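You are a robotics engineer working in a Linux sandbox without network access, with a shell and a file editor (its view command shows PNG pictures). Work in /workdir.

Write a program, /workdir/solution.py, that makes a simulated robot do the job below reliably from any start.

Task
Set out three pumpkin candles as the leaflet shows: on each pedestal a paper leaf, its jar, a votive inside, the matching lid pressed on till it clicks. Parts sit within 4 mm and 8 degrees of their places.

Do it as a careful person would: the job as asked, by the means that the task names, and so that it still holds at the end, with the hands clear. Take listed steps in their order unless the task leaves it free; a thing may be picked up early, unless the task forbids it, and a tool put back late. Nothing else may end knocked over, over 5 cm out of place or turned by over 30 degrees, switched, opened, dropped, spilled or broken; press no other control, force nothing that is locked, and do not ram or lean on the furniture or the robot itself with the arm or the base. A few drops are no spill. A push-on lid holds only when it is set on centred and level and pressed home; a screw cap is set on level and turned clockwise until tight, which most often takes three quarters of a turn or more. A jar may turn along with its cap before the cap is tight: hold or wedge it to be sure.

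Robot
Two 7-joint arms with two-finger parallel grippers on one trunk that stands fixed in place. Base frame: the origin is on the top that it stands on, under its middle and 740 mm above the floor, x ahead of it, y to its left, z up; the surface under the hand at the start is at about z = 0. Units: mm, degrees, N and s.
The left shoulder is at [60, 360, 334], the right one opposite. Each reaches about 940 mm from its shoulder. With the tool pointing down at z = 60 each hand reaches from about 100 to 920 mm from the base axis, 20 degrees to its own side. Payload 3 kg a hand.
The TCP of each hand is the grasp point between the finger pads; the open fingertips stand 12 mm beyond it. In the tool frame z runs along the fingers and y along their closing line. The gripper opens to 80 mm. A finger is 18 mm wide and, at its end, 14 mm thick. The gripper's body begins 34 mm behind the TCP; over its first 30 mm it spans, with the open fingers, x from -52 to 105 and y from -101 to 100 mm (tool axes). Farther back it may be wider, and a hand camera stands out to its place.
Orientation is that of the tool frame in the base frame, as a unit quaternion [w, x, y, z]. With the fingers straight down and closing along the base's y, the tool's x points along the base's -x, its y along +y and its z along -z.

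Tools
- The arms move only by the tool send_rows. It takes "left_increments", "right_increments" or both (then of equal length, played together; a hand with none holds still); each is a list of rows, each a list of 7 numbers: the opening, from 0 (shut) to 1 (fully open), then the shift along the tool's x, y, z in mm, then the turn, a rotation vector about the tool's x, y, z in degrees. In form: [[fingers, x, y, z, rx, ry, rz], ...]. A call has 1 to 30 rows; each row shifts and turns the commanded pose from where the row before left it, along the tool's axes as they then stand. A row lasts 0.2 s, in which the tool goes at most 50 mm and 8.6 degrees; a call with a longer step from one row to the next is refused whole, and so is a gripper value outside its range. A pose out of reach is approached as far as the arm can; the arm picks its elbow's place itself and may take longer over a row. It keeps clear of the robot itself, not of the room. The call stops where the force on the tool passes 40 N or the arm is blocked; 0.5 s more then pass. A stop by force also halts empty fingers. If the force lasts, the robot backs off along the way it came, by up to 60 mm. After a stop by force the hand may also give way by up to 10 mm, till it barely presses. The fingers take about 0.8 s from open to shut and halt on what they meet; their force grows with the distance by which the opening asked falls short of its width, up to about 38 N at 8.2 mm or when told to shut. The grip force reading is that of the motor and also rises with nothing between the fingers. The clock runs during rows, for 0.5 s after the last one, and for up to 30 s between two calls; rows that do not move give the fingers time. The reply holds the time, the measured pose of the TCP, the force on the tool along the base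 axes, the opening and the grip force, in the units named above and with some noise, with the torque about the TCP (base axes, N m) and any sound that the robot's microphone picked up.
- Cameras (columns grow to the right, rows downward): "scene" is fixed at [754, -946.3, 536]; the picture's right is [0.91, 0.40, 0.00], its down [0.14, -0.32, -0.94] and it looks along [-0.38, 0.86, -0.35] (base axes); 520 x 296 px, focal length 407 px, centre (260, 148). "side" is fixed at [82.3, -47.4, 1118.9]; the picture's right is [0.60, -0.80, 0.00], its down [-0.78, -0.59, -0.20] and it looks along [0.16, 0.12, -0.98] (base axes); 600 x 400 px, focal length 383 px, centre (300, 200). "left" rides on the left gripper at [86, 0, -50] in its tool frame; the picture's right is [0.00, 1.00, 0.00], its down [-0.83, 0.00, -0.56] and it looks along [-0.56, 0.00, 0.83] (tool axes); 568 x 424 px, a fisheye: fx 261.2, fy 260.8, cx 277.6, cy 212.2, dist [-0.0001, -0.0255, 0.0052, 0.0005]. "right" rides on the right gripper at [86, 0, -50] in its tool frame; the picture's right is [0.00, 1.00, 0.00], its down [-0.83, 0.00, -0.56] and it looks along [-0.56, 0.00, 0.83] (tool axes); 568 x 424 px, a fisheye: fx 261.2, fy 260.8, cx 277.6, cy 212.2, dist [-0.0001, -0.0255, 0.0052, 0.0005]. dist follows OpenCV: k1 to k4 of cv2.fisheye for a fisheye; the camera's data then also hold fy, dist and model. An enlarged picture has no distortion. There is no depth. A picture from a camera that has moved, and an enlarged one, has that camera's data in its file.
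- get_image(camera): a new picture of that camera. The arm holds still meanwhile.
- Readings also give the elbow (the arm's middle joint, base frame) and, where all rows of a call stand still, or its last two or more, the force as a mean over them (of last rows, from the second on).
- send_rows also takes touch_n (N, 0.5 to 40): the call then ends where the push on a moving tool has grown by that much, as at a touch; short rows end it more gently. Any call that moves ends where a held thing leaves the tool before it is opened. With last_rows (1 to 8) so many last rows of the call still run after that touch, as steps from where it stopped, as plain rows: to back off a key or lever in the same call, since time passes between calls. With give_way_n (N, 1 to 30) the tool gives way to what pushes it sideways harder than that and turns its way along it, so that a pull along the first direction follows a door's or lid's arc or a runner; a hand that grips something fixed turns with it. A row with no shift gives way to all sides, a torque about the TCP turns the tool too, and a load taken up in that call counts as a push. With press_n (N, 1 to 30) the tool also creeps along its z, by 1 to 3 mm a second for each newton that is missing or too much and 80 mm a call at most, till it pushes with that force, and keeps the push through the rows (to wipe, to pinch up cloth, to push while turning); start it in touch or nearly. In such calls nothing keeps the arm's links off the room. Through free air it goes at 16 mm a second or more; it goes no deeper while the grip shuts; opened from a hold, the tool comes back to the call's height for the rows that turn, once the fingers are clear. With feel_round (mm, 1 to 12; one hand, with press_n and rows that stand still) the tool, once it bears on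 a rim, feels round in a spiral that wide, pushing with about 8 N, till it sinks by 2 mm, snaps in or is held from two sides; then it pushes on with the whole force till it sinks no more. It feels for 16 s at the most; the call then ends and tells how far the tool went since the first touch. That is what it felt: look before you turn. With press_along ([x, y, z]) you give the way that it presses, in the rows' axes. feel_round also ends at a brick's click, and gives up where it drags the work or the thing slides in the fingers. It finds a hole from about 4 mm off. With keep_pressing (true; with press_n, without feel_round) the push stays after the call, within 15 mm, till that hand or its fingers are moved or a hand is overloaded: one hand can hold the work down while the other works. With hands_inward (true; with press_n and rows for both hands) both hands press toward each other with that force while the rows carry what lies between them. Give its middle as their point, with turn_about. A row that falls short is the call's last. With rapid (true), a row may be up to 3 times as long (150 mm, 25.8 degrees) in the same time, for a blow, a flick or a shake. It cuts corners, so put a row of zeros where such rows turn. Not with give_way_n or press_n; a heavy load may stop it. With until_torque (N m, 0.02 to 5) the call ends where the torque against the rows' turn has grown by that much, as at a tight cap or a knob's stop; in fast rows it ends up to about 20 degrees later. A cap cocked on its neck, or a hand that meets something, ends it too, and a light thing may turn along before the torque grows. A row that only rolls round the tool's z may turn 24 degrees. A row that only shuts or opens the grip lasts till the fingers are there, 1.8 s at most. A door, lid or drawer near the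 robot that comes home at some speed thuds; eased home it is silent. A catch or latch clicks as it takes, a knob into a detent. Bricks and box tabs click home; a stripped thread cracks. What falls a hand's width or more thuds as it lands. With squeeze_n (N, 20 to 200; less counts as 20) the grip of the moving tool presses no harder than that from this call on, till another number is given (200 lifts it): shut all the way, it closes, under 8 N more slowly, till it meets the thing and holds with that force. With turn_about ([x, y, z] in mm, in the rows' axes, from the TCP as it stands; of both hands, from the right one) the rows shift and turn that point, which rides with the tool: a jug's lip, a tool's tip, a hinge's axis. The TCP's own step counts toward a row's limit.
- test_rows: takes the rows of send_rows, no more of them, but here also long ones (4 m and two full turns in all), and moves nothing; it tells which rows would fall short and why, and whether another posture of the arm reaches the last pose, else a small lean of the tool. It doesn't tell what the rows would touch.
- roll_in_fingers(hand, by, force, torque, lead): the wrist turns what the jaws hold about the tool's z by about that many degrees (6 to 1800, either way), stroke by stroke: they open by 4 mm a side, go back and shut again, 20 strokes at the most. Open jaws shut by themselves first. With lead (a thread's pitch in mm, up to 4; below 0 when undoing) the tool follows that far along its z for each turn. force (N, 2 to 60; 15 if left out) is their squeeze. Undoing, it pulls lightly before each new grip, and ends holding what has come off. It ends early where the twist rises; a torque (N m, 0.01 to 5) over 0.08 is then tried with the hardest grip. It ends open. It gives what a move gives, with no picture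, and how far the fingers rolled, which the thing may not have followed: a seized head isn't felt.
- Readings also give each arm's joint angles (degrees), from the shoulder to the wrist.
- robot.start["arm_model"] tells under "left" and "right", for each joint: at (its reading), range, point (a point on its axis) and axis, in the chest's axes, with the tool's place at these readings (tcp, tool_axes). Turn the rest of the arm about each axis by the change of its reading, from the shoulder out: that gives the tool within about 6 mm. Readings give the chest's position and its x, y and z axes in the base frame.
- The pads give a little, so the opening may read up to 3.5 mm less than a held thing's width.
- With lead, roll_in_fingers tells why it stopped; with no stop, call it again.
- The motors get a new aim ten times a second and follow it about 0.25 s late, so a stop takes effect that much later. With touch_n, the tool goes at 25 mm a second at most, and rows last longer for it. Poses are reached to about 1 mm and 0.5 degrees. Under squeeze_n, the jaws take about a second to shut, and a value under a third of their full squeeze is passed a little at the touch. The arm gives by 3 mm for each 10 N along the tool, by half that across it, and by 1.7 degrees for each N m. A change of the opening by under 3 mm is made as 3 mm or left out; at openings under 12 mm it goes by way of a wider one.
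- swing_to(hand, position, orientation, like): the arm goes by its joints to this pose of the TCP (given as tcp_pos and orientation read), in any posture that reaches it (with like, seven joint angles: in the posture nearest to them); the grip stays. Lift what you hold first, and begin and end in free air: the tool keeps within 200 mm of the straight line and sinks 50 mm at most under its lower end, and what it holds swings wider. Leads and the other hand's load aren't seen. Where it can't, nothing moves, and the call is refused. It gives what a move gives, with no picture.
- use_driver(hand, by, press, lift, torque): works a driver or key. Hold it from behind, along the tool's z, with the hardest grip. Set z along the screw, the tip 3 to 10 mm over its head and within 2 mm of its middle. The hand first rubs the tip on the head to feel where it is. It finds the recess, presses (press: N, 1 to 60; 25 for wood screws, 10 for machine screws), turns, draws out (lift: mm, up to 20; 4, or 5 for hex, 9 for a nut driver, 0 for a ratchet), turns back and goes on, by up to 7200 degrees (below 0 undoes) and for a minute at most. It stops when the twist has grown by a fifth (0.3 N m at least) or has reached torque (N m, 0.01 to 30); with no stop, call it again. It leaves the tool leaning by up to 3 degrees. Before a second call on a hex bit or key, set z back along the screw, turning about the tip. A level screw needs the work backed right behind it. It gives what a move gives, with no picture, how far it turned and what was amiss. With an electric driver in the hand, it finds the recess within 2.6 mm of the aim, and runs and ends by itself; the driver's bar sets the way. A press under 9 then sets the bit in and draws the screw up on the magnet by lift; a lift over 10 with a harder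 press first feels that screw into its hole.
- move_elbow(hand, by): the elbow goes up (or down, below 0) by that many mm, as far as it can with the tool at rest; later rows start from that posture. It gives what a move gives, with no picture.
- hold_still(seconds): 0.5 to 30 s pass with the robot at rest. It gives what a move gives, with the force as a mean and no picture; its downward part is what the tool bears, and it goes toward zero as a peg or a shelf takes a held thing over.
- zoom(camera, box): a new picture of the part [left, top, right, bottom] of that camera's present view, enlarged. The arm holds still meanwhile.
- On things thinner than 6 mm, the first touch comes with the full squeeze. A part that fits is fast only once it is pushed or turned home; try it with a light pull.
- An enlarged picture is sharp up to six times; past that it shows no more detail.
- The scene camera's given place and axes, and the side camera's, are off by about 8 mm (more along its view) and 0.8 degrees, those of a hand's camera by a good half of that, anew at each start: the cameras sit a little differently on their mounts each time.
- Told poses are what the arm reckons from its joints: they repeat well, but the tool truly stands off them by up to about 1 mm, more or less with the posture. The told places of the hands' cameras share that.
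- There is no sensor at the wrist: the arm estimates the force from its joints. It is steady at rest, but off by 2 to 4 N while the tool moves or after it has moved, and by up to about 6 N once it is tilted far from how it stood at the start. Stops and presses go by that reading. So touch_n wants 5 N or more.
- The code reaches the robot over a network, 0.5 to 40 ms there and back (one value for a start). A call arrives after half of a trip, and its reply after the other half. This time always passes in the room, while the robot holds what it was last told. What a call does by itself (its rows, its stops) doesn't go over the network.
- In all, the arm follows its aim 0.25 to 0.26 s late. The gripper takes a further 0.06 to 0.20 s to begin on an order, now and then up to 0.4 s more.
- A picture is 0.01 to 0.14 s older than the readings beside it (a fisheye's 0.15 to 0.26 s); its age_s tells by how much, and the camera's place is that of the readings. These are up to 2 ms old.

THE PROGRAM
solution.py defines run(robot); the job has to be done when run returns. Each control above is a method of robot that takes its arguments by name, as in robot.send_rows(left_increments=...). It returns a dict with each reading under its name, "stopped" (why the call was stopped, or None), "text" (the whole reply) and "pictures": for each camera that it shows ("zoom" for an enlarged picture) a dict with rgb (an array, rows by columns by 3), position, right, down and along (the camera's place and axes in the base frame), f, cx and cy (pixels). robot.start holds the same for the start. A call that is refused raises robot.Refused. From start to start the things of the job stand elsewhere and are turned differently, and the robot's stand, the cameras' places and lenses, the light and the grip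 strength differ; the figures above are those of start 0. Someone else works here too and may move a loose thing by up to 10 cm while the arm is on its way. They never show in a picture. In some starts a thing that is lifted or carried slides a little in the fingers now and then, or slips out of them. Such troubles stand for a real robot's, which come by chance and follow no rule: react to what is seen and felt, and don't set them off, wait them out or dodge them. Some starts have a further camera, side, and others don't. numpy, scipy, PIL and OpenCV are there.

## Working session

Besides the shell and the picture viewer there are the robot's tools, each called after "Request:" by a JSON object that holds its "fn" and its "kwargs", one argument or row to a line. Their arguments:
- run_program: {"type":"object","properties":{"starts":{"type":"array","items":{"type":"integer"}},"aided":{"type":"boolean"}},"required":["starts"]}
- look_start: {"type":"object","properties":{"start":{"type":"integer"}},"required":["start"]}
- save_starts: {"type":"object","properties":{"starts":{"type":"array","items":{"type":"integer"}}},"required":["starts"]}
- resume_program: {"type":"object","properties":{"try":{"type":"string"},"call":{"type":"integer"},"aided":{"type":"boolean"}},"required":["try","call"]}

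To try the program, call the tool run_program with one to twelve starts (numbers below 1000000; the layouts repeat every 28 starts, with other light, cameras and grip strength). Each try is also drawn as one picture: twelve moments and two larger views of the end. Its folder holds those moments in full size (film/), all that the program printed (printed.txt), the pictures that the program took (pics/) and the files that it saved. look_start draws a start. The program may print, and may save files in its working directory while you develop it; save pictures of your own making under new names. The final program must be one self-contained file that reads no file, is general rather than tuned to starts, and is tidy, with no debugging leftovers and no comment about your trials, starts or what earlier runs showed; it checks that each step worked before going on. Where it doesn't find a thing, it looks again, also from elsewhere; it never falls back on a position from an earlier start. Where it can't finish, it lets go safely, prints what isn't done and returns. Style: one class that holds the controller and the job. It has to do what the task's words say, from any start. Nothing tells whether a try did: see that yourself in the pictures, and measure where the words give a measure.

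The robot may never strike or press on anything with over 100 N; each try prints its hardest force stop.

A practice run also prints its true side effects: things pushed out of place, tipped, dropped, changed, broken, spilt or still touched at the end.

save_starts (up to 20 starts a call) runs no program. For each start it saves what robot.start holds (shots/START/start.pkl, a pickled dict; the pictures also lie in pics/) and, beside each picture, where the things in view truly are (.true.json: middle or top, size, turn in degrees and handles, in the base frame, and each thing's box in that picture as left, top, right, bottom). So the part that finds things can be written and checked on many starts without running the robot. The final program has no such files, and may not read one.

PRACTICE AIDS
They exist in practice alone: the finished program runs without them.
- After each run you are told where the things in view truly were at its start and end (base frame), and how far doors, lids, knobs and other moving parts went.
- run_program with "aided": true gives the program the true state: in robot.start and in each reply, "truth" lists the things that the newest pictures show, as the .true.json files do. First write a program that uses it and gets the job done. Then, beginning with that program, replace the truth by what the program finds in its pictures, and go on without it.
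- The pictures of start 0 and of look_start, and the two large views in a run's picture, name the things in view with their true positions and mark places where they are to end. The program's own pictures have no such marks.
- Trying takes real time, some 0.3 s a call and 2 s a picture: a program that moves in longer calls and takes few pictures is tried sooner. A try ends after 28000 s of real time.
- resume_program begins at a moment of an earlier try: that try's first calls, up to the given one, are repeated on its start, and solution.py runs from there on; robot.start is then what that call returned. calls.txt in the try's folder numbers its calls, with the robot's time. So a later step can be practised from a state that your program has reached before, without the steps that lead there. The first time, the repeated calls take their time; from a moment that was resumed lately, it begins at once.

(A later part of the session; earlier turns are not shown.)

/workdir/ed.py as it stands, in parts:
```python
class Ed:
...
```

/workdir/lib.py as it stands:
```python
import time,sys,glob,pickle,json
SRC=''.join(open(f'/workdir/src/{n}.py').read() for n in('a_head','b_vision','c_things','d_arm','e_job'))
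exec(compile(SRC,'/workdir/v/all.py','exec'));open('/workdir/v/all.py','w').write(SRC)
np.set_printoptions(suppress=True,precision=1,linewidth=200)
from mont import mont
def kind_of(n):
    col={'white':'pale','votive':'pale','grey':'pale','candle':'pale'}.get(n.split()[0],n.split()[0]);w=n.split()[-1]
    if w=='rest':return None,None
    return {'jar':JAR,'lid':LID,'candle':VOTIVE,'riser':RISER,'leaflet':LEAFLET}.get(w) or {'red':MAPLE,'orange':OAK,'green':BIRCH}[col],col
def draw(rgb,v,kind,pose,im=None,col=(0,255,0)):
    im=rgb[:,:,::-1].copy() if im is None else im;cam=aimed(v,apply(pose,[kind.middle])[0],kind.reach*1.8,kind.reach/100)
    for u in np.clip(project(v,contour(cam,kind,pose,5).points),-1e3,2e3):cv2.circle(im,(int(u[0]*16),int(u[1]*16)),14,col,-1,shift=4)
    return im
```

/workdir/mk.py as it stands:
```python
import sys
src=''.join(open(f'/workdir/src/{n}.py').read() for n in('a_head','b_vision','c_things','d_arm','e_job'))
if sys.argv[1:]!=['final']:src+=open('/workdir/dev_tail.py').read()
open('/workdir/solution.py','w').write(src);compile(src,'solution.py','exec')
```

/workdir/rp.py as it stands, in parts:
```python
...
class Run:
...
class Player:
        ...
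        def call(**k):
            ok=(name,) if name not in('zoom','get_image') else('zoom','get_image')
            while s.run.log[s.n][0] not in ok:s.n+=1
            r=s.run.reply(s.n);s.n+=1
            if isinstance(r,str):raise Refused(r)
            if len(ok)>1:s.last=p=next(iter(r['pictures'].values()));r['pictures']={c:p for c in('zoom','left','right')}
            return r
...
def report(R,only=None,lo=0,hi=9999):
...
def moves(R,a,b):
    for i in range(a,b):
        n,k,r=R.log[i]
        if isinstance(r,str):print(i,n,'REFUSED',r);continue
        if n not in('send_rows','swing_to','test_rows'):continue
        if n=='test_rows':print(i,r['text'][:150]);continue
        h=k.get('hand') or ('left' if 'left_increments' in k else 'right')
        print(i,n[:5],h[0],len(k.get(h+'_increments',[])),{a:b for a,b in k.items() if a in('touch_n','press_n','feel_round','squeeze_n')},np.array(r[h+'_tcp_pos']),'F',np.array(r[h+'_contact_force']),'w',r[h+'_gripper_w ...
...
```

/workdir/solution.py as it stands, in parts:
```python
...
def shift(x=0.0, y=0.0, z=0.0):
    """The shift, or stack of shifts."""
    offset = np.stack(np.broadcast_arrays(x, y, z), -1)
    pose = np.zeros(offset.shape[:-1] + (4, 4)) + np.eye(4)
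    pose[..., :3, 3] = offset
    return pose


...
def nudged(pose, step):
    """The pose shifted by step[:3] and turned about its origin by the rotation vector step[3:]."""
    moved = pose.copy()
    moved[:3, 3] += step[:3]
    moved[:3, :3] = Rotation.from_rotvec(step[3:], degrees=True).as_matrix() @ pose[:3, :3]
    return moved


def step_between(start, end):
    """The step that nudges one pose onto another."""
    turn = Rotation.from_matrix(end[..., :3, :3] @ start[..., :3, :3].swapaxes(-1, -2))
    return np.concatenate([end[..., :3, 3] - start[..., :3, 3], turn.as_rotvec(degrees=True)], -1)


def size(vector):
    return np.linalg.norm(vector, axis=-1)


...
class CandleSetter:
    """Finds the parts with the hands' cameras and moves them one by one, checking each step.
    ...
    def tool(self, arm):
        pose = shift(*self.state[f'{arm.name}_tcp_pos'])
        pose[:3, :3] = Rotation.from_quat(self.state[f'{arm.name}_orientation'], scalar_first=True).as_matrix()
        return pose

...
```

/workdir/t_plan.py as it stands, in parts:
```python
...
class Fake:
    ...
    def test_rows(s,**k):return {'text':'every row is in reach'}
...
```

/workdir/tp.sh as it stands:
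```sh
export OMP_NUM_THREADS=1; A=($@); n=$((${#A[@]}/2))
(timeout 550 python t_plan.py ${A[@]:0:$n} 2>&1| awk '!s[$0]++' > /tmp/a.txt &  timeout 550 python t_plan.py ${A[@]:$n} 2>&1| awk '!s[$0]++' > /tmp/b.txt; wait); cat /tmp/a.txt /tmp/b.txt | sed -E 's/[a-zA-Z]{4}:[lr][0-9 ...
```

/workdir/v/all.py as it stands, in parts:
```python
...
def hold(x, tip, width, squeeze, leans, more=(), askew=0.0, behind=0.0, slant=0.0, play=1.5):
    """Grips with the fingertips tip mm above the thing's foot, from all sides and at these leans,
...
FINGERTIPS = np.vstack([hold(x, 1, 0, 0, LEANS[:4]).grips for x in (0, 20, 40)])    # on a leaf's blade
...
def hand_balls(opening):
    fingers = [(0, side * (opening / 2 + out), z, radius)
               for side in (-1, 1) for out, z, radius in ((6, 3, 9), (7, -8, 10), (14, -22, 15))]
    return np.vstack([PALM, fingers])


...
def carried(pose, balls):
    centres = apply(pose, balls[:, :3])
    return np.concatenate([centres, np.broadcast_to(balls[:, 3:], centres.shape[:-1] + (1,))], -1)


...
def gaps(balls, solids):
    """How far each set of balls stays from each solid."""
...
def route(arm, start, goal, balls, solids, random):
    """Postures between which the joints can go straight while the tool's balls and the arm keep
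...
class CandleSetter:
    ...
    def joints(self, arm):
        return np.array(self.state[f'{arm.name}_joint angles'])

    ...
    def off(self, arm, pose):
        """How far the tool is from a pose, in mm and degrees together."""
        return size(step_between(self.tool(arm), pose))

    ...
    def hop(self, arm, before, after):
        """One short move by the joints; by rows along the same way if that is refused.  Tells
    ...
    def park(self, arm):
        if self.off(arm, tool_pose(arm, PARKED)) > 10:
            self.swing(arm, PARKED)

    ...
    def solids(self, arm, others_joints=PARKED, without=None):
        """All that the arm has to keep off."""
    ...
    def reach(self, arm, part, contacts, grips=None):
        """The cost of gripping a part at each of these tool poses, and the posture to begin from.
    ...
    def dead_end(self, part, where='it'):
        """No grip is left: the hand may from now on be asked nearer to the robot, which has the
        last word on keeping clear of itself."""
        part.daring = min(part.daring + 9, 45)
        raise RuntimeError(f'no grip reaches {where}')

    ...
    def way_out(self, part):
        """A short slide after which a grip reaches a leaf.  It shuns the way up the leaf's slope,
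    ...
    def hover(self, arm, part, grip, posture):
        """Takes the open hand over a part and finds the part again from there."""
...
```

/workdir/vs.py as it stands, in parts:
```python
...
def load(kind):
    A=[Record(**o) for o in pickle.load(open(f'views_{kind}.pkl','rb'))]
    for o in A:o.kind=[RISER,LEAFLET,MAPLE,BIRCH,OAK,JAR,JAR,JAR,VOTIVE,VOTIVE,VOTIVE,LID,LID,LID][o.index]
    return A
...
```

```bash
cd /workdir && cat > t_txt.py <<'EOF'
from rp import *
import re,collections
C=collections.Counter()
for d in sorted(glob.glob('runs/02[5-9]_*')+glob.glob('runs/03*')):
    if not os.path.exists(d+'/log.pkl'):continue
    R=Run(d);ref=0;stop=0
    for i,(n,k,r) in enumerate(R.log):
        if n=='test_rows' and not isinstance(r,str) and 'every row' not in r['text']:print(d[5:],i,r['text'][:420])
        if n=='swing_to' and isinstance(r,str):ref+=1;C[r[:90]]+=1
        if n in('swing_to','send_rows') and not isinstance(r,str) and 'blocked' in str(r['stopped']):stop+=1
    if ref or stop:print('   ',d[5:],'refused',ref,'blocked',stop)
print(C)
EOF
python t_txt.py; cat t_probe.py | head -40
```

```text
025_start150 126 right hand would fall short: row 5 (row 5: the arm would meet the robot's body; short by 7.0 mm and 0.0 degrees; no clear posture reaches the last pose from here)
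025_start150 136 left hand would fall short: row 4, 6 (row 4: the arm would meet the robot's body; short by 4.0 mm and 0.0 degrees; no clear posture reaches the last pose from here)
025_start150 143 left hand would fall short: row 3 (row 3: the arm would meet the robot's body; short by 7.0 mm and 0.0 degrees; no clear posture reaches the last pose from here)
025_start150 153 right hand would fall short: row 4, 6 (row 4: the arm would meet the robot's body; short by 8.0 mm and 0.0 degrees; no clear posture reaches the last pose from here)
025_start150 159 right hand would fall short: row 6 (row 6: the arm would meet the robot's body; short by 15.0 mm and 0.0 degrees; no clear posture reaches the last pose from here; it does with the tool turned by [5.0, 14.0, 4.0] degrees about the base axes)
025_start150 179 right hand would fall short: row 3, 5 (row 3: the arm would meet the robot's body; short by 4.0 mm and 0.0 degrees; no clear posture reaches the last pose from here; it does with the tool turned by [15.0, 1.0, -4.0] degrees about the base axes)
025_start150 188 right hand would fall short: row 5 (row 5: the arm would meet the robot's body; short by 12.0 mm and 0.0 degrees; no clear posture reaches the last pose from here; it does with the tool turned by [9.0, 8.0, 9.0] degrees about the base axes)
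    025_start150 refused 1 blocked 0
025_start159 182 left hand would fall short: row 3 (row 3: the arm would meet the robot's body; short by 11.0 mm and 0.0 degrees; no clear posture reaches the last pose from here; it does with the tool turned by [-7.0, -13.0, -1.0] degrees about the base axes)
025_start159 298 right hand would fall short: row 4, 5 (row 4: the arm would meet the robot's body; short by 13.0 mm and 0.0 degrees; no clear posture reaches the last pose from here; it does with the tool turned by [13.0, 4.0, 5.0] degrees about the base axes)
025_start162 220 right hand would fall short: row 4, 5 (row 4: the arm would meet the robot's body; short by 13.0 mm and 0.0 degrees; no clear posture reaches the last pose from here; it does with the tool turned by [10.0, 11.0, 0.0] degrees about the base axes)
025_start163 145 left hand would fall short: row 4, 5 (row 4: the arm would meet the robot's body; short by 10.0 mm and 0.0 degrees; no clear posture reaches the last pose from here; it does with the tool turned by [9.0, 10.0, 8.0] degrees about the base axes)
025_start163 154 right hand would fall short: row 5, 6 (row 5: the arm would meet the robot's body; short by 11.0 mm and 0.0 degrees; no clear posture reaches the last pose from here; it does with the tool turned by [5.0, 12.0, 7.0] degrees about the base axes)
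025_start163 163 right hand would fall short: row 4, 5 (row 4: the arm would meet the robot's body; short by 11.0 mm and 0.0 degrees; no clear posture reaches the last pose from here; it does with the tool turned by [1.0, 11.0, 11.0] degrees about the base axes)
    025_start167 refused 1 blocked 0
    026_start168 refused 3 blocked 0
    026_start171 refused 1 blocked 0
    026_start178 refused 1 blocked 0
    027_start186 refused 1 blocked 0
027_start188 159 right hand would fall short: row 4 (row 4: the arm would meet the robot's body; short by 5.0 mm and 0.0 degrees; no clear posture reaches the last pose from here; it does with the tool turned by [-11.0, 8.0, 6.0] degrees about the base axes)
027_start188 164 right hand would fall short: row 4 (row 4: the arm would meet the robot's body; short by 7.0 mm and 0.0 degrees; no clear posture reaches the last pose from here; it does with the tool turned by [-9.0, 10.0, 6.0] degrees about the base axes)
    027_start194 refused 3 blocked 0
    029_start205 refused 1 blocked 0
029_start206 157 left hand would fall short: row 1, 2, 3, 4, 5, 6, 7, 8 (row 1: the arm would meet the robot's body; short by 12.0 mm and 4.0 degrees; no clear posture reaches the last pose from here; it does with the tool turned by [8.0, 8.0, 9.0] degrees about the base axes)
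029_start206 195 right hand would fall short: row 5 (row 5: the arm would meet the robot's body; short by 5.0 mm and 0.0 degrees; no clear posture reaches the last pose from here; it does with the tool turned by [5.0, 14.0, 4.0] degrees about the base axes)
    029_start206 refused 7 blocked 0
029_start215 183 left hand would fall short: row 4 (row 4: the arm would meet the robot's body; short by 10.0 mm and 0.0 degrees; no clear posture reaches the last pose from here; it does with the tool turned by [-7.0, -13.0, -1.0] degrees about the base axes)
029_start215 184 left hand would fall short: row 3 (row 3: the arm would meet the robot's body; short by 6.0 mm and 0.0 degrees; no clear posture reaches the last pose from here; it does with the tool turned by [-7.0, -13.0, -1.0] degrees about the base axes)
029_start215 185 left hand would fall short: row 4 (row 4: the arm would meet the robot's body; short by 16.0 mm and 0.0 degrees; no clear posture reaches the last pose from here; it does with the tool turned by [-10.0, -6.0, -9.0] degrees about the base axes)
029_start215 298 right hand would fall short: row 5, 6 (row 5: the arm would meet the robot's body; short by 8.0 mm and 0.0 degrees; no clear posture reaches the last pose from here; it does with the tool turned by [8.0, 10.0, 8.0] degrees about the base axes)
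    029_start224 refused 5 blocked 0
030_start234 61 left hand would fall short: row 4 (row 4: the arm would meet the robot's body; short by 12.0 mm and 0.0 degrees; no clear posture reaches the last pose from here; it does with the tool turned by [-12.0, 7.0, 4.0] degrees about the base axes)
030_start234 174 left hand would fall short: row 3, 4, 5 (row 3: the arm would meet the robot's body; short by 9.0 mm and 0.0 degrees; no clear posture reaches the last pose from here; it does with the tool turned by [8.0, 8.0, 9.0] degrees about the base axes)
030_start234 214 right hand would fall short: row 6 (row 6: the arm would meet the robot's body; short by 5.0 mm and 0.0 degrees; no clear posture reaches the last pose from here; it does with the tool turned by [5.0, 14.0, 4.0] degrees about the base axes)
    030_start234 refused 10 blocked 7
030_start244 57 right hand would fall short: row 3 (row 3: the arm would meet the robot's body; short by 4.0 mm and 0.0 degrees; no clear posture reaches the last pose from here; it does with the tool turned by [-11.0, 8.0, 6.0] degrees about the base axes)
030_start244 58 right hand would fall short: row 4 (row 4: the arm would meet the robot's body; short by 11.0 mm and 0.0 degrees; no clear posture reaches the last pose from here; it does with the tool turned by [-11.0, 8.0, 6.0] degrees about the base axes)
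Counter({'it found no way there; nothing moved': 34})
from lib import *
from scipy.optimize import differential_evolution
D=[d for f in sys.argv[1:] for d in pickle.load(open(f,'rb')) if abs(d[1][1,3])>172]
ok=np.array(['no clear posture' not in t for a,P,g,t in D]);P=np.array([shift(-60,-360*np.sign(P[1,3]))@P for a,P,g,t in D])
B=hand_balls(32);H=carried(P,B);grp=np.array([0]*16+[1]*5+[2]*2+[3]*2+[4]*7+[5]*6);names='palmlow palmhigh box cam wrist fingers'.split()
rho=size(H[...,:2]);z=H[...,2];ang=np.abs(np.arctan2(H[...,1],H[...,0]))
def gap(p):
    R=np.maximum(p[0]+p[1]*np.clip(1-z/140,0,1)+p[2]*np.clip(1-z/140,0,1)*np.clip((ang-p[3])/(1.57-p[3]),0,1),0)
    return rho-R-H[...,3]-np.r_[0,p[4:9]][grp]
def loss(p):
    g=gap(p).min(1);return np.logaddexp(0,-np.where(ok,1,-1)*g/1.0).clip(0,4).sum()+.002*(p[4:]**2).sum()
r=differential_evolution(loss,[(50,110),(0,40),(0,40),(0,1.3)]+[(-40,25)]*5,seed=0,maxiter=150,popsize=12,polish=False)
G=gap(r.x);g=G.min(1);print(len(D),ok.sum(),r.x,r.fun,'wrong',((g>0)!=ok).sum())
for k,n in enumerate(names):
    m=grp[G.argmin(1)]==k;print(n,m.sum(),'ok min',np.sort(g[m&ok])[:4],'bad max',np.sort(g[m&~ok])[-5:])
```

```bash
cd /workdir && cat > t_pre.py <<'EOF'
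from rp import *
D=[]
for d in sorted(glob.glob('runs/02[5-9]_*')+glob.glob('runs/03*')):
    if not os.path.exists(d+'/log.pkl'):continue
    R=Run(d);st=None
    for i,(n,k,r) in enumerate(R.log):
        if isinstance(r,str):continue
        if n in('start','send_rows','swing_to','hold_still'):st=r
        if n=='test_rows':
            h=next(iter(k))[:-11];T=shift(*st[h+'_tcp_pos']);T[:3,:3]=Rotation.from_quat(st[h+'_orientation'],scalar_first=True).as_matrix()
            for row in k[h+'_increments']:T=T@nudged(np.eye(4),np.array(row[1:]))
            near=min(size(T[:2,3]-[60,360]),size(T[:2,3]-[60,-360]),size(T[:2,3])+30)
            D.append((h,T.round(5).tolist(),round(st[h+'_gripper_width'],1),'every row' in r['text'],round(near)))
rng=np.random.default_rng(0)
D=[d for d in D if not d[3] or d[4]<215 or rng.random()<.03]
print(len(D),sum(d[3] for d in D))
src=''.join(open(f'/workdir/src/{n}.py').read() for n in('a_head','b_vision','c_things','d_arm','e_job'))
open('solution.py','w').write(src+f'\nD={D!r}\n'+'''
import time,pickle
def run(robot):
    c=CandleSetter.__new__(CandleSetter);c.state=robot.start;out=[]
    for h,T,w,ok,near in D:
        arm=Record(name=h);tool=c.tool(arm);step=step_between(tool,np.array(T));t=time.time()
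        r=robot.test_rows(**{h+'_increments':[[min(w/80,1),*(step.reshape(2,3)@tool[:3,:3]).ravel().tolist()]]})
        out.append((h,T,w,ok,near,r['text'],time.time()-t))
    pickle.dump(out,open('pre.pkl','wb'))
''')
EOF
python t_pre.py; sed -n 130,140p runs/030_start234/calls.txt | cut -c1-150
```

```text
237 211
130 170.7 s swing_to
131 171.7 s hold_still
132 171.7 s get_image
133 171.8 s zoom
134 178.8 s swing_to
135 180.2 s swing_to
136 182.5 s send_rows
137 190.7 s swing_to
138 191.8 s swing_to
139 192.9 s swing_to
140 194.0 s swing_to
```

Request:
{"fn": "resume_program", "kwargs": {
  "try": "030_start234",
  "call": 136
}}

```text
start 234: the program ran to its end; ended at 187 s after 237 calls; force stops 0; side effects: none; picture: runs/031_start234/film.png
truly, at the start (base frame, mm): grey candle riser middle [323.0, -106.0, 38.0], turned -89.0 degrees; red maple paper leaf middle [383.0, 204.0, 30.0], turned -82.0 degrees; white pumpkin jar middle [192.0, -345.0, 24.0], turned -109.0 degrees; votive candle middle [172.0, -168.0, 19.0], turned -25.0 degrees; orange oak paper leaf middle [57.0, 200.0, 25.0], turned -120.0 degrees; blue pumpkin jar middle [145.0, -69.0, 24.0], turned -135.0 degrees; votive candle middle [530.0, -390.0, 19.0], turned 130.0 degrees; green birch paper leaf middle [250.0, 193.0, 30.0], turned -84.0 degrees; orange pumpkin jar middle [101.0, 21.0, 24.0], turned -179.0 degrees; votive candle middle [450.0, -551.0, 19.0], turned 19.0 degrees; white jar lid middle [131.0, -480.0, 25.0], turned -164.0 degrees; blue jar lid middle [333.0, -557.0, 25.0], turned -106.0 degrees; orange jar lid middle [350.0, -423.0, 25.0], turned 55.0 degrees; candle leaflet middle [679.0, -110.0, 133.0], turned -91.0 degrees
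truly, at the end (base frame, mm): grey candle riser middle [323.0, -106.0, 38.0], turned -89.0 degrees; red maple paper leaf middle [318.0, 30.0, 54.0], turned 166.0 degrees; white pumpkin jar middle [623.0, 343.0, 24.0], turned 36.0 degrees; votive candle middle [172.0, -168.0, 19.0], turned -25.0 degrees; orange oak paper leaf middle [56.0, 200.0, 25.0], turned -120.0 degrees; blue pumpkin jar middle [145.0, -69.0, 24.0], turned -135.0 degrees; votive candle middle [530.0, -390.0, 19.0], turned 130.0 degrees; green birch paper leaf middle [321.0, -243.0, 70.0], turned -159.0 degrees; orange pumpkin jar middle [101.0, 21.0, 24.0], turned -179.0 degrees; votive candle middle [450.0, -551.0, 19.0], turned 19.0 degrees; white jar lid middle [131.0, -480.0, 25.0], turned -164.0 degrees; blue jar lid middle [333.0, -557.0, 25.0], turned -106.0 degrees; orange jar lid middle [350.0, -423.0, 25.0], turned 55.0 degrees
```

```bash
cd /workdir && python mk.py final && python - <<'EOF'
import pickle,collections,numpy as np,re
O=pickle.load(open('runs/031_start234/pre.pkl','rb'))
print(collections.Counter((o[3],'no clear posture' in o[5]) for o in O))
print('time',np.mean([o[6] for o in O]),np.max([o[6] for o in O]))
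for o in O:
    if o[3]==('no clear posture' in o[5]):print(o[0],np.array(o[1])[:3,3].round(),o[2:5],o[5][:300])
print(collections.Counter(re.sub(r'[-\d.]+','#',o[5])[:260] for o in O).most_common(8))
EOF
```

```text
Counter({(True, False): 201, (False, True): 24, (True, True): 10, (False, False): 2})
time 0.47299232663987556 1.4945452213287354
left [ 87. 235.  43.] (31.9, True, 128) left hand would fall short: row 1 (row 1: the arm would meet the robot's body; short by 230.0 mm and 33.0 degrees; no clear posture reaches the last pose from here; it does with the tool turned by [9.0, 6.0, 10.0] degrees about the base axes)
left [ 194. -344.   34.] (79.9, True, 135) left hand would fall short: row 1 (row 1: the arm would meet the robot's body; short by 435.0 mm and 81.0 degrees; no clear posture reaches the last pose from here; it does with the tool turned by [-9.0, 11.0, 4.0] degrees about the base axes)
left [ 84. 228.  25.] (31.5, True, 134) left hand would fall short: row 1 (row 1: the arm would meet the robot's body; short by 231.0 mm and 20.0 degrees; no clear posture reaches the last pose from here; it does with the tool turned by [1.0, 13.0, 8.0] degrees about the base axes)
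left [ 89. 242.  44.] (31.6, True, 121) left hand would fall short: row 1 (row 1: the arm would meet the robot's body; short by 123.0 mm and 15.0 degrees; no clear posture reaches the last pose from here)
left [ 194. -346.   35.] (80.0, True, 135) left hand would fall short: row 1 (row 1: the arm would meet the robot's body; short by 435.0 mm and 80.0 degrees; no clear posture reaches the last pose from here; it does with the tool turned by [-9.0, 11.0, 4.0] degrees about the base axes)
left [ 192. -345.   35.] (80.0, True, 133) left hand would fall short: row 1 (row 1: the arm would meet the robot's body; short by 425.0 mm and 78.0 degrees; no clear posture reaches the last pose from here; it does with the tool turned by [-9.0, 11.0, 4.0] degrees about the base axes)
left [ 78. 235.  41.] (31.0, True, 126) left hand would fall short: row 1 (row 1: the arm would meet the robot's body; short by 121.0 mm and 15.0 degrees; no clear posture reaches the last pose from here; it does with the tool turned by [13.0, -1.0, -7.0] degrees about the base axes)
left [ 36. 530.  23.] (31.7, False, 172) left hand would fall short: row 1 (row 1: the arm would meet the robot's body; short by 315.0 mm and 66.0 degrees; another posture of the arm reaches the last pose)
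right [ 60. 205.  35.] (79.6, True, 155) right hand would fall short: row 1 (row 1: the arm would meet the robot's body; short by 274.0 mm and 40.0 degrees; no clear posture reaches the last pose from here; it does with the tool turned by [12.0, -9.0, 0.0] degrees about the base axes)
left [ 193. -345.   35.] (80.0, True, 134) left hand would fall short: row 1 (row 1: the arm would meet the robot's body; short by 15.0 mm and 3.0 degrees; no clear posture reaches the last pose from here; it does with the tool turned by [-12.0, 7.0, 4.0] degrees about the base axes)
left [ 76. 235.  41.] (31.5, True, 126) left hand would fall short: row 1 (row 1: the arm would meet the robot's body; short by 121.0 mm and 15.0 degrees; no clear posture reaches the last pose from here; it does with the tool turned by [13.0, -1.0, -7.0] degrees about the base axes)
right [190. 324.  35.] (79.9, False, 135) every row is in reach
[('every row is in reach', 155), ("right hand would fall short: row # (row #: the arm would meet the robot's body; short by # mm and # degrees; another posture of the arm reaches the last pose)", 25), ("left hand would fall short: row # (row #: the arm would meet the robot's body; short by # mm and # degrees; another posture of the arm reaches the last pose)", 22), ("left hand would fall short: row # (row #: the arm would meet the robot's body; short by # mm and # degrees; no clear posture reaches the last pose from here; it does with the tool turned by [#, #, #] degrees about the base axes)", 15), ("right hand would fall short: row # (row #: the arm would meet the robot's body; short by # mm and # degrees; no clear posture reaches the last pose from here; it does with the tool turned by [#, #, #] degrees about the base axes)", 13), ("left hand would fall short: row #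 (row #: the arm would meet the robot's body; short by # mm and # degrees; no clear posture reaches the last pose from here)", 3), ("right hand would fall short: row # (row #: the arm would meet the robot's body; short by # mm and # degrees; no clear posture reaches the last pose from here)", 2), ('right hand would fall short: row # (row #: the arm would meet the other arm; short by # mm and # degrees; no clear posture reaches the last pose from here; it does with the tool turned by [#, #, #] degrees about the base axes)', 1)]
```

```bash
cd /workdir && cat > t_ref.py <<'EOF'
from rp import *
for d in sorted(glob.glob('runs/02[5-9]_*')+glob.glob('runs/030*')):
    if not os.path.exists(d+'/log.pkl'):continue
    R=Run(d);s='';first=None;out=[]
    for i,(n,k,r) in enumerate(R.log):
        if n=='swing_to':
            s+='R' if isinstance(r,str) else 'B' if r['stopped'] else 's';first=first or i
            if isinstance(r,str):pos=np.round(k['position']).tolist()
        elif n=='send_rows' and s and 'R' in s and 'touch_n' not in k:s+='b' if r['stopped'] else ''
        elif n in('hold_still',):
            if 'R' in s:
                t=next((r2['text'][:12] for n2,k2,r2 in R.log[i:i+6] if n2=='test_rows'),None)
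                e=[x['name'] for x in R.events if x['before']['n']<=i<x['after']['n']]
                print(d[5:],first,s,pos,t,e)
            s='';first=None
EOF
python t_ref.py
```

```text
025_start150 450 R [326.0, -270.0, 222.0] every row is ['advance', 'place', 'measure_grip']
025_start167 132 sRsss [483.0, 649.0, 348.0] every row is ['advance', 'place', 'measure_grip']
026_start168 116 ssRRR [342.0, 127.0, 181.0] every row is ['advance', 'place', 'measure_grip']
026_start171 115 ssssR [293.0, 185.0, 182.0] every row is ['advance', 'place', 'measure_grip']
026_start178 410 R [327.0, -270.0, 222.0] every row is ['advance', 'place', 'measure_grip']
027_start186 116 ssRss [304.0, 388.0, 197.0] every row is ['advance', 'place', 'measure_grip']
027_start194 139 ssRRR [363.0, 184.0, 187.0] every row is ['advance', 'place', 'measure_grip']
029_start205 132 ssR [153.0, 636.0, 128.0] every row is ['advance', 'pick', 'find_at']
029_start206 128 sssssssRsRR [21.0, 181.0, 103.0] left hand wo ['advance', 'drag', 'find_at']
029_start206 158 RRRssssssssssssssss [227.0, 199.0, 178.0] right hand w ['advance', 'drag', 'find_at']
029_start206 501 R [323.0, -269.0, 222.0] every row is ['advance', 'place', 'measure_grip']
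029_start224 145 sRRRRR [341.0, 126.0, 182.0] every row is ['advance', 'place', 'measure_grip']
030_start234 134 sssssssssssssRRRR [20.0, 180.0, 105.0] left hand wo ['advance', 'drag', 'find_at']
030_start234 175 sRbssRbRbBBRbRbsssssssssss [333.0, 168.0, 228.0] right hand w ['advance', 'drag', 'find_at']
030_start234 475 R [325.0, -268.0, 222.0] every row is ['advance', 'place', 'measure_grip']
```

```bash
cd /workdir && cp -r src src_030 && cat ed.py && python - <<'EOF'
from ed import Ed
with Ed('e_job') as r:
    r('''        """Takes the arm to a posture by a route that keeps clear of everything.  If it does not get
        through, it goes back the way it came."""''','''        """Takes the arm to a posture by a route that keeps clear of everything."""''')
    r('''        stations = route(arm, self.joints(arm), posture, balls, solids, self.random)
        trail = [stations[0]]
        for start, end in zip(stations, stations[1:]):
            for step in np.linspace(start, end, int(np.abs(end - start)[:6].max() / 50) + 2)[1:]:
                if not self.hop(arm, trail[-1], step):
                    back, arm.trail = trail if len(trail) > 1 else arm.trail, []
                    for earlier in back[::-1]:
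                        self.hop(arm, self.joints(arm), earlier)
                    raise RuntimeError('the arm did not get through')
                trail.append(step)
        arm.trail = trail
''','''        trail = [self.joints(arm)]
        stations = route(arm, trail[0], posture, balls, solids, self.random)
        if stations is None:
            self.back_out(arm, trail)
        for start, end in zip(stations, stations[1:]):
            for step in np.linspace(start, end, int(np.abs(end - start)[:6].max() / 50) + 2)[1:]:
                if not self.hop(arm, trail[-1], step):
                    self.back_out(arm, trail)
                trail.append(step)
        arm.trail = trail

    def back_out(self, arm, trail):
        """Gives up a swing and goes back until the hand is in the open: along this trail of postures
        and, if the hand is empty, along that of the swing before."""
        back, arm.trail = (trail if arm.load else arm.trail + trail)[::-1], []
        for later, earlier in zip([self.joints(arm)] + back, back):
            self.hop(arm, later, earlier)
            if self.tool(arm)[2, 3] > 300:
                break
        raise RuntimeError('the arm found no way there')
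''')
    r('''    def descend(self, arm, part, *contacts):''','''    def approved(self, arm, part, contact):
        """Whether the robot itself knows a posture for a pose of contact, asked before the arm sets off."""
        tool = self.tool(arm)
        row = [part.kind.hold.opening / 80, *(step_between(tool, contact).reshape(2, 3) @ tool[:3, :3]).ravel()]
        reply = self.call('test_rows', **{f'{arm.name}_increments': [[float(value) for value in row]]})
        return 'no clear posture' not in reply['text']

    def descend(self, arm, part, *contacts):''')
    r('''        slide = self.way_out(part)
        choices = []
        for arm in self.arms:
            cost, begin = self.reach(arm, part, shift(z=4) @ part.pose @ FINGERTIPS, FINGERTIPS)
            cost += self.reach(arm, part, shift(z=4) @ slide @ part.pose @ FINGERTIPS, FINGERTIPS)[0]
            cost += gaps(carried(FINGERTIPS, hand_balls(part.kind.hold.opening)), part.kind.solids[-1:])[:, 0] < 5
            choices.append((cost.min(), begin[cost.argmin()], FINGERTIPS[cost.argmin()], arm))
        cost, posture, touch, arm = min(choices, key=lambda choice: choice[0])
        if np.isinf(cost):
            self.dead_end(part)
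        self.hover(arm, part, touch, posture)
        self.descend(arm, part, shift(z=4) @ part.pose @ touch)
''','''        slide, contacts, choices = self.way_out(part), shift(z=4) @ part.pose @ FINGERTIPS, []
        for arm in self.arms:
            cost, begin = self.reach(arm, part, contacts, FINGERTIPS)
            cost += self.reach(arm, part, slide @ contacts, FINGERTIPS)[0]
            cost += gaps(carried(FINGERTIPS, hand_balls(part.kind.hold.opening)), part.kind.solids[-1:])[:, 0] < 5
            choices += [Record(cost=cost[k], posture=begin[k], touch=FINGERTIPS[k], contact=contacts[k], arm=arm)
                        for k in np.flatnonzero(np.isfinite(cost))]
        if not choices:
            self.dead_end(part)
        choices.sort(key=lambda c: c.cost)
        self.park(self.active)
        choice = next((c for c in choices[:12] if self.approved(c.arm, part, c.contact)), choices[0])
        arm, touch = choice.arm, choice.touch
        self.hover(arm, part, touch, choice.posture)
        self.descend(arm, part, shift(z=4) @ part.pose @ touch)
''')
with Ed('d_arm') as r:
    r("    raise RuntimeError('no clear route')\n","    return None\n")
    r('''    blocked, more postures are tried near them and short steps are preferred."""''','''    blocked, more postures are tried near them and short steps are preferred.  None if all fail."""''')
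EOF
python mk.py && python rp.py 030_start246 0 175 | tail -22
```

```text
class Ed:
    def __init__(s,n):s.p=f'/workdir/src/{n}.py';s.s=open(s.p).read()
    def __enter__(s):return s
    def __exit__(s,t,*a):
        if t is None:open(s.p,'w').write(s.s)
    def __call__(s,a,b):
        assert s.s.count(a)>=1,a
        s.s=s.s.replace(a,b,1)
    def span(s,a,b,new):
        i=s.s.index(a);j=s.s.index(b,i);s.s=s.s[:i]+new+s.s[j:]
  78 find_at   l redlea  -0.1  0.2 -0.0 y -0.6 t  0/0
  82 find_at   l redlea   0.3  0.5  0.0 y -0.7 t  0/0
  91 measure_g l redlea   0.4  0.3  0.8 y  0.1 t  0/0 | blind   0.3  0.7  0.3 y -0.4 t  0/0 
  92 see_riser l riser    0.2  0.1 -0.5 y -0.0 t  0/0
 101 see_riser l riser   -0.4 -0.6 -0.5 y -0.1 t  0/0
--
 102 find_at   l redlea   0.7 -0.1 -0.0 y -0.4 t  0/0
 106 find_at   l grelea   0.1  0.3 -0.1 y -0.5 t  0/0
 115 measure_g l grelea   1.3  0.6  0.7 y -0.4 t  0/0 | blind   1.4  0.3 -0.3 y -0.1 t  0/0 
 116 see_riser l riser    0.5  0.7 -0.5 y -0.1 t  0/0
 125 see_riser l riser    0.3  0.2 -0.5 y -0.1 t  0/0
--
 126 find_at   l grelea   0.7 -0.2 -0.1 y -0.1 t  0/0
 133 find_at   l oralea   0.0  1.2 -0.1 y -0.2 t 15/15
--
 141 find_at   l oralea  -0.2  0.5 -0.0 y -0.7 t 10/10
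 148 find_at   l oralea   0.3  0.6 -0.1 y -0.6 t 10/10
 158 measure_g l oralea  -1.1 -0.0 -0.6 y -0.4 t  0/0 | blind  -1.1 -0.0 -0.6 y -0.4 t  0/0 
 159 see_riser l riser   -0.7  0.1 -0.5 y -0.3 t  0/0
 169 see_riser l riser    0.1 -0.1 -0.5 y -0.3 t  0/0
--
 170 find_at   l oralea  -0.7 -0.4 -0.1 y -0.5 t  0/0
```

```bash
cd /workdir && python - <<'EOF'
from rp import *
R=Run('030_start246');report(R,None,50,102);moves(R,55,92)
EOF
bash tp.sh 10 19 22 27 20 0 2>&1 | cut -c1-330
```

```text
--
  52 scan      l redlea   1.5  0.1 -2.3 y  0.1 t 11/11
  52 scan      l grelea  -0.2  1.6 -7.7 y -0.6 t  1/0
  52 scan      l oralea  -0.4  1.7 -0.8 y -0.2 t 16/15
  52 scan      l orajar  -1.2  0.9 -0.0 y -1.6 t  0/0
  57 find_at   l redlea   0.5  1.0  0.3 y  0.1 t 11/11
  67 measure_g l redlea -10.0-10.7 30.9 y 14.6 t  0/23 | blind -10.0-10.7 30.9 y 14.6 t  0/23 
  68 see_riser l riser    0.1  0.2 -0.5 y -0.0 t  0/0
  77 see_riser l riser   -0.5 -0.1 -0.5 y -0.2 t  0/0
--
  78 find_at   l redlea  -0.1  0.2 -0.0 y -0.6 t  0/0
  82 find_at   l redlea   0.3  0.5  0.0 y -0.7 t  0/0
  91 measure_g l redlea   0.4  0.3  0.8 y  0.1 t  0/0 | blind   0.3  0.7  0.3 y -0.4 t  0/0 
  92 see_riser l riser    0.2  0.1 -0.5 y -0.0 t  0/0
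 101 see_riser l riser   -0.4 -0.6 -0.5 y -0.1 t  0/0
--
 102 find_at   l redlea   0.7 -0.1 -0.0 y -0.4 t  0/0
57 every row is in reach
58 send_ l 3 {'touch_n': 12} [607.3 470.2  58.2] F [ 0.7  1.1 -2.4] w 31.6  
59 send_ l 2 {'touch_n': 8} [606.6 469.9  34.7] F [ 0.5  1.  -1. ] w 31.6  
60 send_ l 2 {'touch_n': 8} [607.1 469.9  28.1] F [-0.6  0.8 -0.9] w 31.6  
61 send_ l 1 {'squeeze_n': 20} [607.1 470.   28.5] F [ 0.1  1.1 -0.9] w 3.4  
62 send_ l 6 {} [609.4 481.  117.2] F [ 0.4  0.4 -0.7] w 3.1  
63 swing l 0 {} [608.4 481.7 165.6] F [ 0.4  1.1 -1.9] w 3.1  
64 swing l 0 {} [398.  177.3 152.5] F [ 3.4  1.4 -1.5] w 3.1  
68 every row is in reach
69 send_ l 4 {'touch_n': 12} [398.4 177.8  92.3] F [-0.6  2.1 -0.6] w 3.1  
70 send_ l 2 {'touch_n': 8} [399.1 177.9  71.2] F [1.5 1.8 3.8] w 3.1  
71 send_ l 4 {'touch_n': 6} [399.6 177.6  69.7] F [ 1.6  2.4 -1.2] w 3.1 stopped in row 4 (left hand): the force on the tool changed by as much as was asked; the commanded pose now lies on the row's line, as far along as the tool got 
72 send_ l 1 {} [398.2 177.9  69.8] F [ 1.5  1.8 -1.3] w 31.9  
73 send_ l 5 {} [398.1 177.9 152.9] F [-0.3  0.1 -2.3] w 31.9  
74 swing l 0 {} [354.8 170.6 194.6] F [ 1.9  2.6 -0.9] w 31.9  
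78 send_ l 1 {} [354.9 170.8 194.4] F [ 1.9  2.6 -1. ] w 31.9  
79 swing l 0 {} [392.6 180.  152.2] F [0.2 2.  0.4] w 31.9  
82 every row is in reach
83 send_ l 3 {'touch_n': 12} [391.8 179.9  92.2] F [0.5 1.7 0.7] w 31.9  
84 send_ l 2 {'touch_n': 8} [391.9 180.2  68.6] F [0.5 0.7 0.7] w 31.9  
85 send_ l 2 {'touch_n': 8} [391.9 180.   62. ] F [0.8 0.5 0.2] w 31.9  
86 send_ l 1 {'squeeze_n': 20} [392.1 179.9  62. ] F [0.8 0.5 0.2] w 3.4  
87 send_ l 5 {} [391.3 180.2 152.3] F [-1.1  0.9 -2.5] w 3.4  
88 swing l 0 {} [398.8 178.2 152.1] F [-0.6  0.8  0.5] w 3.4  

== 10 OK    whiJ:l24/4>> DRAG oraL:r33/14+12 whiL:r59/8+7 | cpu 29 robot 319 swings 83 
== 19 OK    votV:l45/7>> redL:l0/1>> oraL:l45/6+4 oraJ:r30/8+2 whiL:l0/0>> whiL:l59/9+7 bluL:l26/4>> | cpu 29 robot 437 swings 137 
== 22 OK    DRAG oraL:l58/8+10 | cpu 23 robot 284 swings 72 
== 27 OK    DRAG oraL:l58/13>> | cpu 31 robot 334 swings 97 
== 20 OK    oraJ:r24/4>> | cpu 21 robot 300 swings 71 
== 0 OK    whiJ:r24/2>> greL:l45/6+3 oraL:l45/6+5 | cpu 23 robot 340 swings 99 
```

Request:
{"fn": "run_program", "kwargs": {
  "starts": [262,290,318,279,274],
  "aided": true
}}

```text
start 262: the program ran to its end; ended at 603 s after 472 calls; force stops 0; side effects: none; picture: runs/032_start262/film.png
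truly, at the start (base frame, mm): grey candle riser middle [323.0, -106.0, 38.0], turned -89.0 degrees; red maple paper leaf middle [383.0, 204.0, 30.0], turned -82.0 degrees; white pumpkin jar middle [192.0, -345.0, 24.0], turned -109.0 degrees; votive candle middle [172.0, -168.0, 19.0], turned -25.0 degrees; orange oak paper leaf middle [57.0, 200.0, 25.0], turned -120.0 degrees; blue pumpkin jar middle [145.0, -69.0, 24.0], turned -135.0 degrees; votive candle middle [530.0, -390.0, 19.0], turned 130.0 degrees; green birch paper leaf middle [250.0, 193.0, 30.0], turned -84.0 degrees; orange pumpkin jar middle [101.0, 21.0, 24.0], turned -179.0 degrees; votive candle middle [450.0, -551.0, 19.0], turned 19.0 degrees; white jar lid middle [131.0, -480.0, 25.0], turned -164.0 degrees; blue jar lid middle [333.0, -557.0, 25.0], turned -106.0 degrees; orange jar lid middle [350.0, -423.0, 25.0], turned 55.0 degrees; candle leaflet middle [679.0, -110.0, 133.0], turned -91.0 degrees
truly, at the end (base frame, mm): grey candle riser middle [323.0, -106.0, 38.0], turned -89.0 degrees; red maple paper leaf middle [318.0, 29.0, 54.0], turned 166.0 degrees; white pumpkin jar middle [322.0, 27.0, 65.0], turned -52.0 degrees; votive candle middle [324.0, -106.0, 101.0], turned -17.0 degrees; orange oak paper leaf middle [323.0, -106.0, 89.0], turned -169.0 degrees; blue pumpkin jar middle [324.0, -106.0, 100.0], turned -89.0 degrees; votive candle middle [320.0, 26.0, 66.0], turned -157.0 degrees; green birch paper leaf middle [321.0, -243.0, 70.0], turned -160.0 degrees; orange pumpkin jar middle [326.0, -243.0, 81.0], turned -126.0 degrees; votive candle middle [325.0, -243.0, 82.0], turned 56.0 degrees; white jar lid middle [322.0, 27.0, 107.0], turned -91.0 degrees; blue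 jar lid middle [324.0, -106.0, 142.0], turned -88.0 degrees; orange jar lid middle [326.0, -243.0, 123.0], turned -89.0 degrees
All three candles are set out.

start 290: the program ran to its end; ended at 612 s after 476 calls; force stops 0; side effects: none; picture: runs/032_start290/film.png
truly, at the start (base frame, mm): grey candle riser middle [323.0, -106.0, 38.0], turned -89.0 degrees; red maple paper leaf middle [383.0, 204.0, 30.0], turned -82.0 degrees; white pumpkin jar middle [192.0, -345.0, 24.0], turned -109.0 degrees; votive candle middle [172.0, -168.0, 19.0], turned -25.0 degrees; orange oak paper leaf middle [57.0, 200.0, 25.0], turned -120.0 degrees; blue pumpkin jar middle [145.0, -69.0, 24.0], turned -135.0 degrees; votive candle middle [530.0, -390.0, 19.0], turned 130.0 degrees; green birch paper leaf middle [250.0, 193.0, 30.0], turned -84.0 degrees; orange pumpkin jar middle [101.0, 21.0, 24.0], turned -179.0 degrees; votive candle middle [450.0, -551.0, 19.0], turned 19.0 degrees; white jar lid middle [131.0, -480.0, 25.0], turned -164.0 degrees; blue jar lid middle [333.0, -557.0, 25.0], turned -106.0 degrees; orange jar lid middle [350.0, -423.0, 25.0], turned 55.0 degrees; candle leaflet middle [679.0, -110.0, 133.0], turned -91.0 degrees
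truly, at the end (base frame, mm): grey candle riser middle [323.0, -106.0, 38.0], turned -89.0 degrees; red maple paper leaf middle [318.0, 29.0, 54.0], turned 166.0 degrees; white pumpkin jar middle [321.0, 27.0, 65.0], turned -52.0 degrees; votive candle middle [323.0, -106.0, 101.0], turned 1.0 degrees; orange oak paper leaf middle [323.0, -106.0, 89.0], turned -169.0 degrees; blue pumpkin jar middle [323.0, -106.0, 100.0], turned -89.0 degrees; votive candle middle [324.0, -242.0, 82.0], turned 161.0 degrees; green birch paper leaf middle [321.0, -244.0, 70.0], turned -159.0 degrees; orange pumpkin jar middle [324.0, -242.0, 81.0], turned 127.0 degrees; votive candle middle [321.0, 27.0, 66.0], turned 109.0 degrees; white jar lid middle [321.0, 27.0, 107.0], turned -92.0 degrees; blue jar lid middle [323.0, -106.0, 142.0], turned -88.0 degrees; orange jar lid middle [324.0, -242.0, 123.0], turned -89.0 degrees
All three candles are set out.

start 318: the program ran to its end; ended at 614 s after 478 calls; force stops 0; side effects: none; picture: runs/032_start318/film.png
truly, at the start (base frame, mm): grey candle riser middle [323.0, -106.0, 38.0], turned -89.0 degrees; red maple paper leaf middle [383.0, 204.0, 30.0], turned -82.0 degrees; white pumpkin jar middle [192.0, -345.0, 24.0], turned -109.0 degrees; votive candle middle [172.0, -168.0, 19.0], turned -25.0 degrees; orange oak paper leaf middle [57.0, 200.0, 25.0], turned -120.0 degrees; blue pumpkin jar middle [145.0, -69.0, 24.0], turned -135.0 degrees; votive candle middle [530.0, -390.0, 19.0], turned 130.0 degrees; green birch paper leaf middle [250.0, 193.0, 30.0], turned -84.0 degrees; orange pumpkin jar middle [101.0, 21.0, 24.0], turned -179.0 degrees; votive candle middle [450.0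, -551.0, 19.0], turned 19.0 degrees; white jar lid middle [131.0, -480.0, 25.0], turned -164.0 degrees; blue jar lid middle [333.0, -557.0, 25.0], turned -106.0 degrees; orange jar lid middle [350.0, -423.0, 25.0], turned 55.0 degrees; candle leaflet middle [679.0, -110.0, 133.0], turned -91.0 degrees
truly, at the end (base frame, mm): grey candle riser middle [323.0, -106.0, 38.0], turned -89.0 degrees; red maple paper leaf middle [317.0, 29.0, 54.0], turned 166.0 degrees; white pumpkin jar middle [321.0, 27.0, 65.0], turned -52.0 degrees; orange oak paper leaf middle [323.0, -106.0, 89.0], turned -169.0 degrees; blue pumpkin jar middle [324.0, -106.0, 100.0], turned -89.0 degrees; votive candle middle [320.0, 26.0, 66.0], turned -166.0 degrees; green birch paper leaf middle [321.0, -243.0, 70.0], turned -159.0 degrees; orange pumpkin jar middle [325.0, -242.0, 81.0], turned 128.0 degrees; votive candle middle [325.0, -242.0, 82.0], turned 52.0 degrees; white jar lid middle [321.0, 27.0, 107.0], turned -91.0 degrees; blue jar lid middle [324.0, -106.0, 142.0], turned -88.0 degrees; orange jar lid middle [325.0, -242.0, 123.0], turned -89.0 degrees
All three candles are set out.

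start 279: the program ran to its end; ended at 612 s after 488 calls; force stops 0; side effects: none; picture: runs/032_start279/film.png
truly, at the start (base frame, mm): grey candle riser middle [358.0, 218.0, 38.0], turned -86.0 degrees; red maple paper leaf middle [575.0, 508.0, 27.0], turned -168.0 degrees; white pumpkin jar middle [218.0, -183.0, 24.0], turned 154.0 degrees; votive candle middle [223.0, 51.0, 19.0], turned 10.0 degrees; orange oak paper leaf middle [169.0, 477.0, 14.0], turned 13.0 degrees; blue pumpkin jar middle [107.0, -69.0, 24.0], turned 48.0 degrees; votive candle middle [308.0, -232.0, 19.0], turned 34.0 degrees; green birch paper leaf middle [387.0, 526.0, 30.0], turned -90.0 degrees; orange pumpkin jar middle [161.0, 166.0, 24.0], turned 118.0 degrees; votive candle middle [452.0, -306.0, 19.0], turned 8.0 degrees; white jar lid middle [605.0, -119.0, 25.0], turned -133.0 degrees; blue jar lid middle [337.0, -130.0, 25.0], turned -177.0 degrees; orange jar lid middle [392.0, -25.0, 25.0], turned -95.0 degrees; candle leaflet middle [612.0, 164.0, 133.0], turned -90.0 degrees
truly, at the end (base frame, mm): grey candle riser middle [358.0, 218.0, 38.0], turned -86.0 degrees; red maple paper leaf middle [345.0, 354.0, 54.0], turned 169.0 degrees; white pumpkin jar middle [349.0, 354.0, 65.0], turned -157.0 degrees; votive candle middle [368.0, 82.0, 82.0], turned 54.0 degrees; orange oak paper leaf middle [358.0, 220.0, 89.0], turned -166.0 degrees; blue pumpkin jar middle [359.0, 219.0, 100.0], turned 131.0 degrees; votive candle middle [358.0, 220.0, 101.0], turned 140.0 degrees; green birch paper leaf middle [363.0, 83.0, 70.0], turned -156.0 degrees; orange pumpkin jar middle [368.0, 84.0, 81.0], turned 95.0 degrees; votive candle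 middle [349.0, 354.0, 66.0], turned 70.0 degrees; white jar lid middle [349.0, 354.0, 107.0], turned -84.0 degrees; blue jar lid middle [358.0, 219.0, 142.0], turned -84.0 degrees; orange jar lid middle [368.0, 84.0, 123.0], turned -85.0 degrees
votive for the white jar: the fingers did not close on it
votive for the white jar: the votive for the white jar is not where it was
All three candles are set out.

start 274: the program ran to its end; ended at 582 s after 469 calls; force stops 0; side effects: none; picture: runs/032_start274/film.png
truly, at the start (base frame, mm): grey candle riser middle [347.0, 56.0, 38.0], turned -89.0 degrees; red maple paper leaf middle [548.0, 463.0, 23.0], turned -176.0 degrees; white pumpkin jar middle [211.0, 14.0, 24.0], turned -26.0 degrees; votive candle middle [471.0, 62.0, 19.0], turned 88.0 degrees; orange oak paper leaf middle [183.0, 479.0, 25.0], turned 65.0 degrees; blue pumpkin jar middle [110.0, 94.0, 24.0], turned 72.0 degrees; votive candle middle [366.0, -377.0, 19.0], turned 144.0 degrees; green birch paper leaf middle [362.0, 418.0, 30.0], turned -95.0 degrees; orange pumpkin jar middle [109.0, 221.0, 24.0], turned -130.0 degrees; votive candle middle [196.0, -146.0, 19.0], turned 9.0 degrees; white jar lid middle [461.0, -185.0, 25.0], turned 108.0 degrees; blue jar lid middle [429.0, -286.0, 25.0], turned -142.0 degrees; orange jar lid middle [509.0, -53.0, 25.0], turned -5.0 degrees; candle leaflet middle [664.0, 107.0, 133.0], turned -86.0 degrees
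truly, at the end (base frame, mm): grey candle riser middle [347.0, 56.0, 38.0], turned -89.0 degrees; red maple paper leaf middle [342.0, 192.0, 54.0], turned 166.0 degrees; white pumpkin jar middle [345.0, 192.0, 65.0], turned 55.0 degrees; votive candle middle [345.0, 192.0, 66.0], turned 157.0 degrees; orange oak paper leaf middle [347.0, 57.0, 89.0], turned -169.0 degrees; blue pumpkin jar middle [348.0, 56.0, 100.0], turned 20.0 degrees; votive candle middle [347.0, 56.0, 101.0], turned -118.0 degrees; green birch paper leaf middle [345.0, -81.0, 70.0], turned -159.0 degrees; orange pumpkin jar middle [351.0, -79.0, 81.0], turned -89.0 degrees; votive candle middle [352.0, -78.0, 82.0], turned 27.0 degrees; white jar lid middle [345.0, 192.0, 107.0], turned -88.0 degrees; blue jar lid middle [348.0, 56.0, 142.0], turned -88.0 degrees; orange jar lid middle [351.0, -79.0, 123.0], turned -89.0 degrees
orange jar: it sits 0.8 mm and 5 degrees off
All three candles are set out.
```

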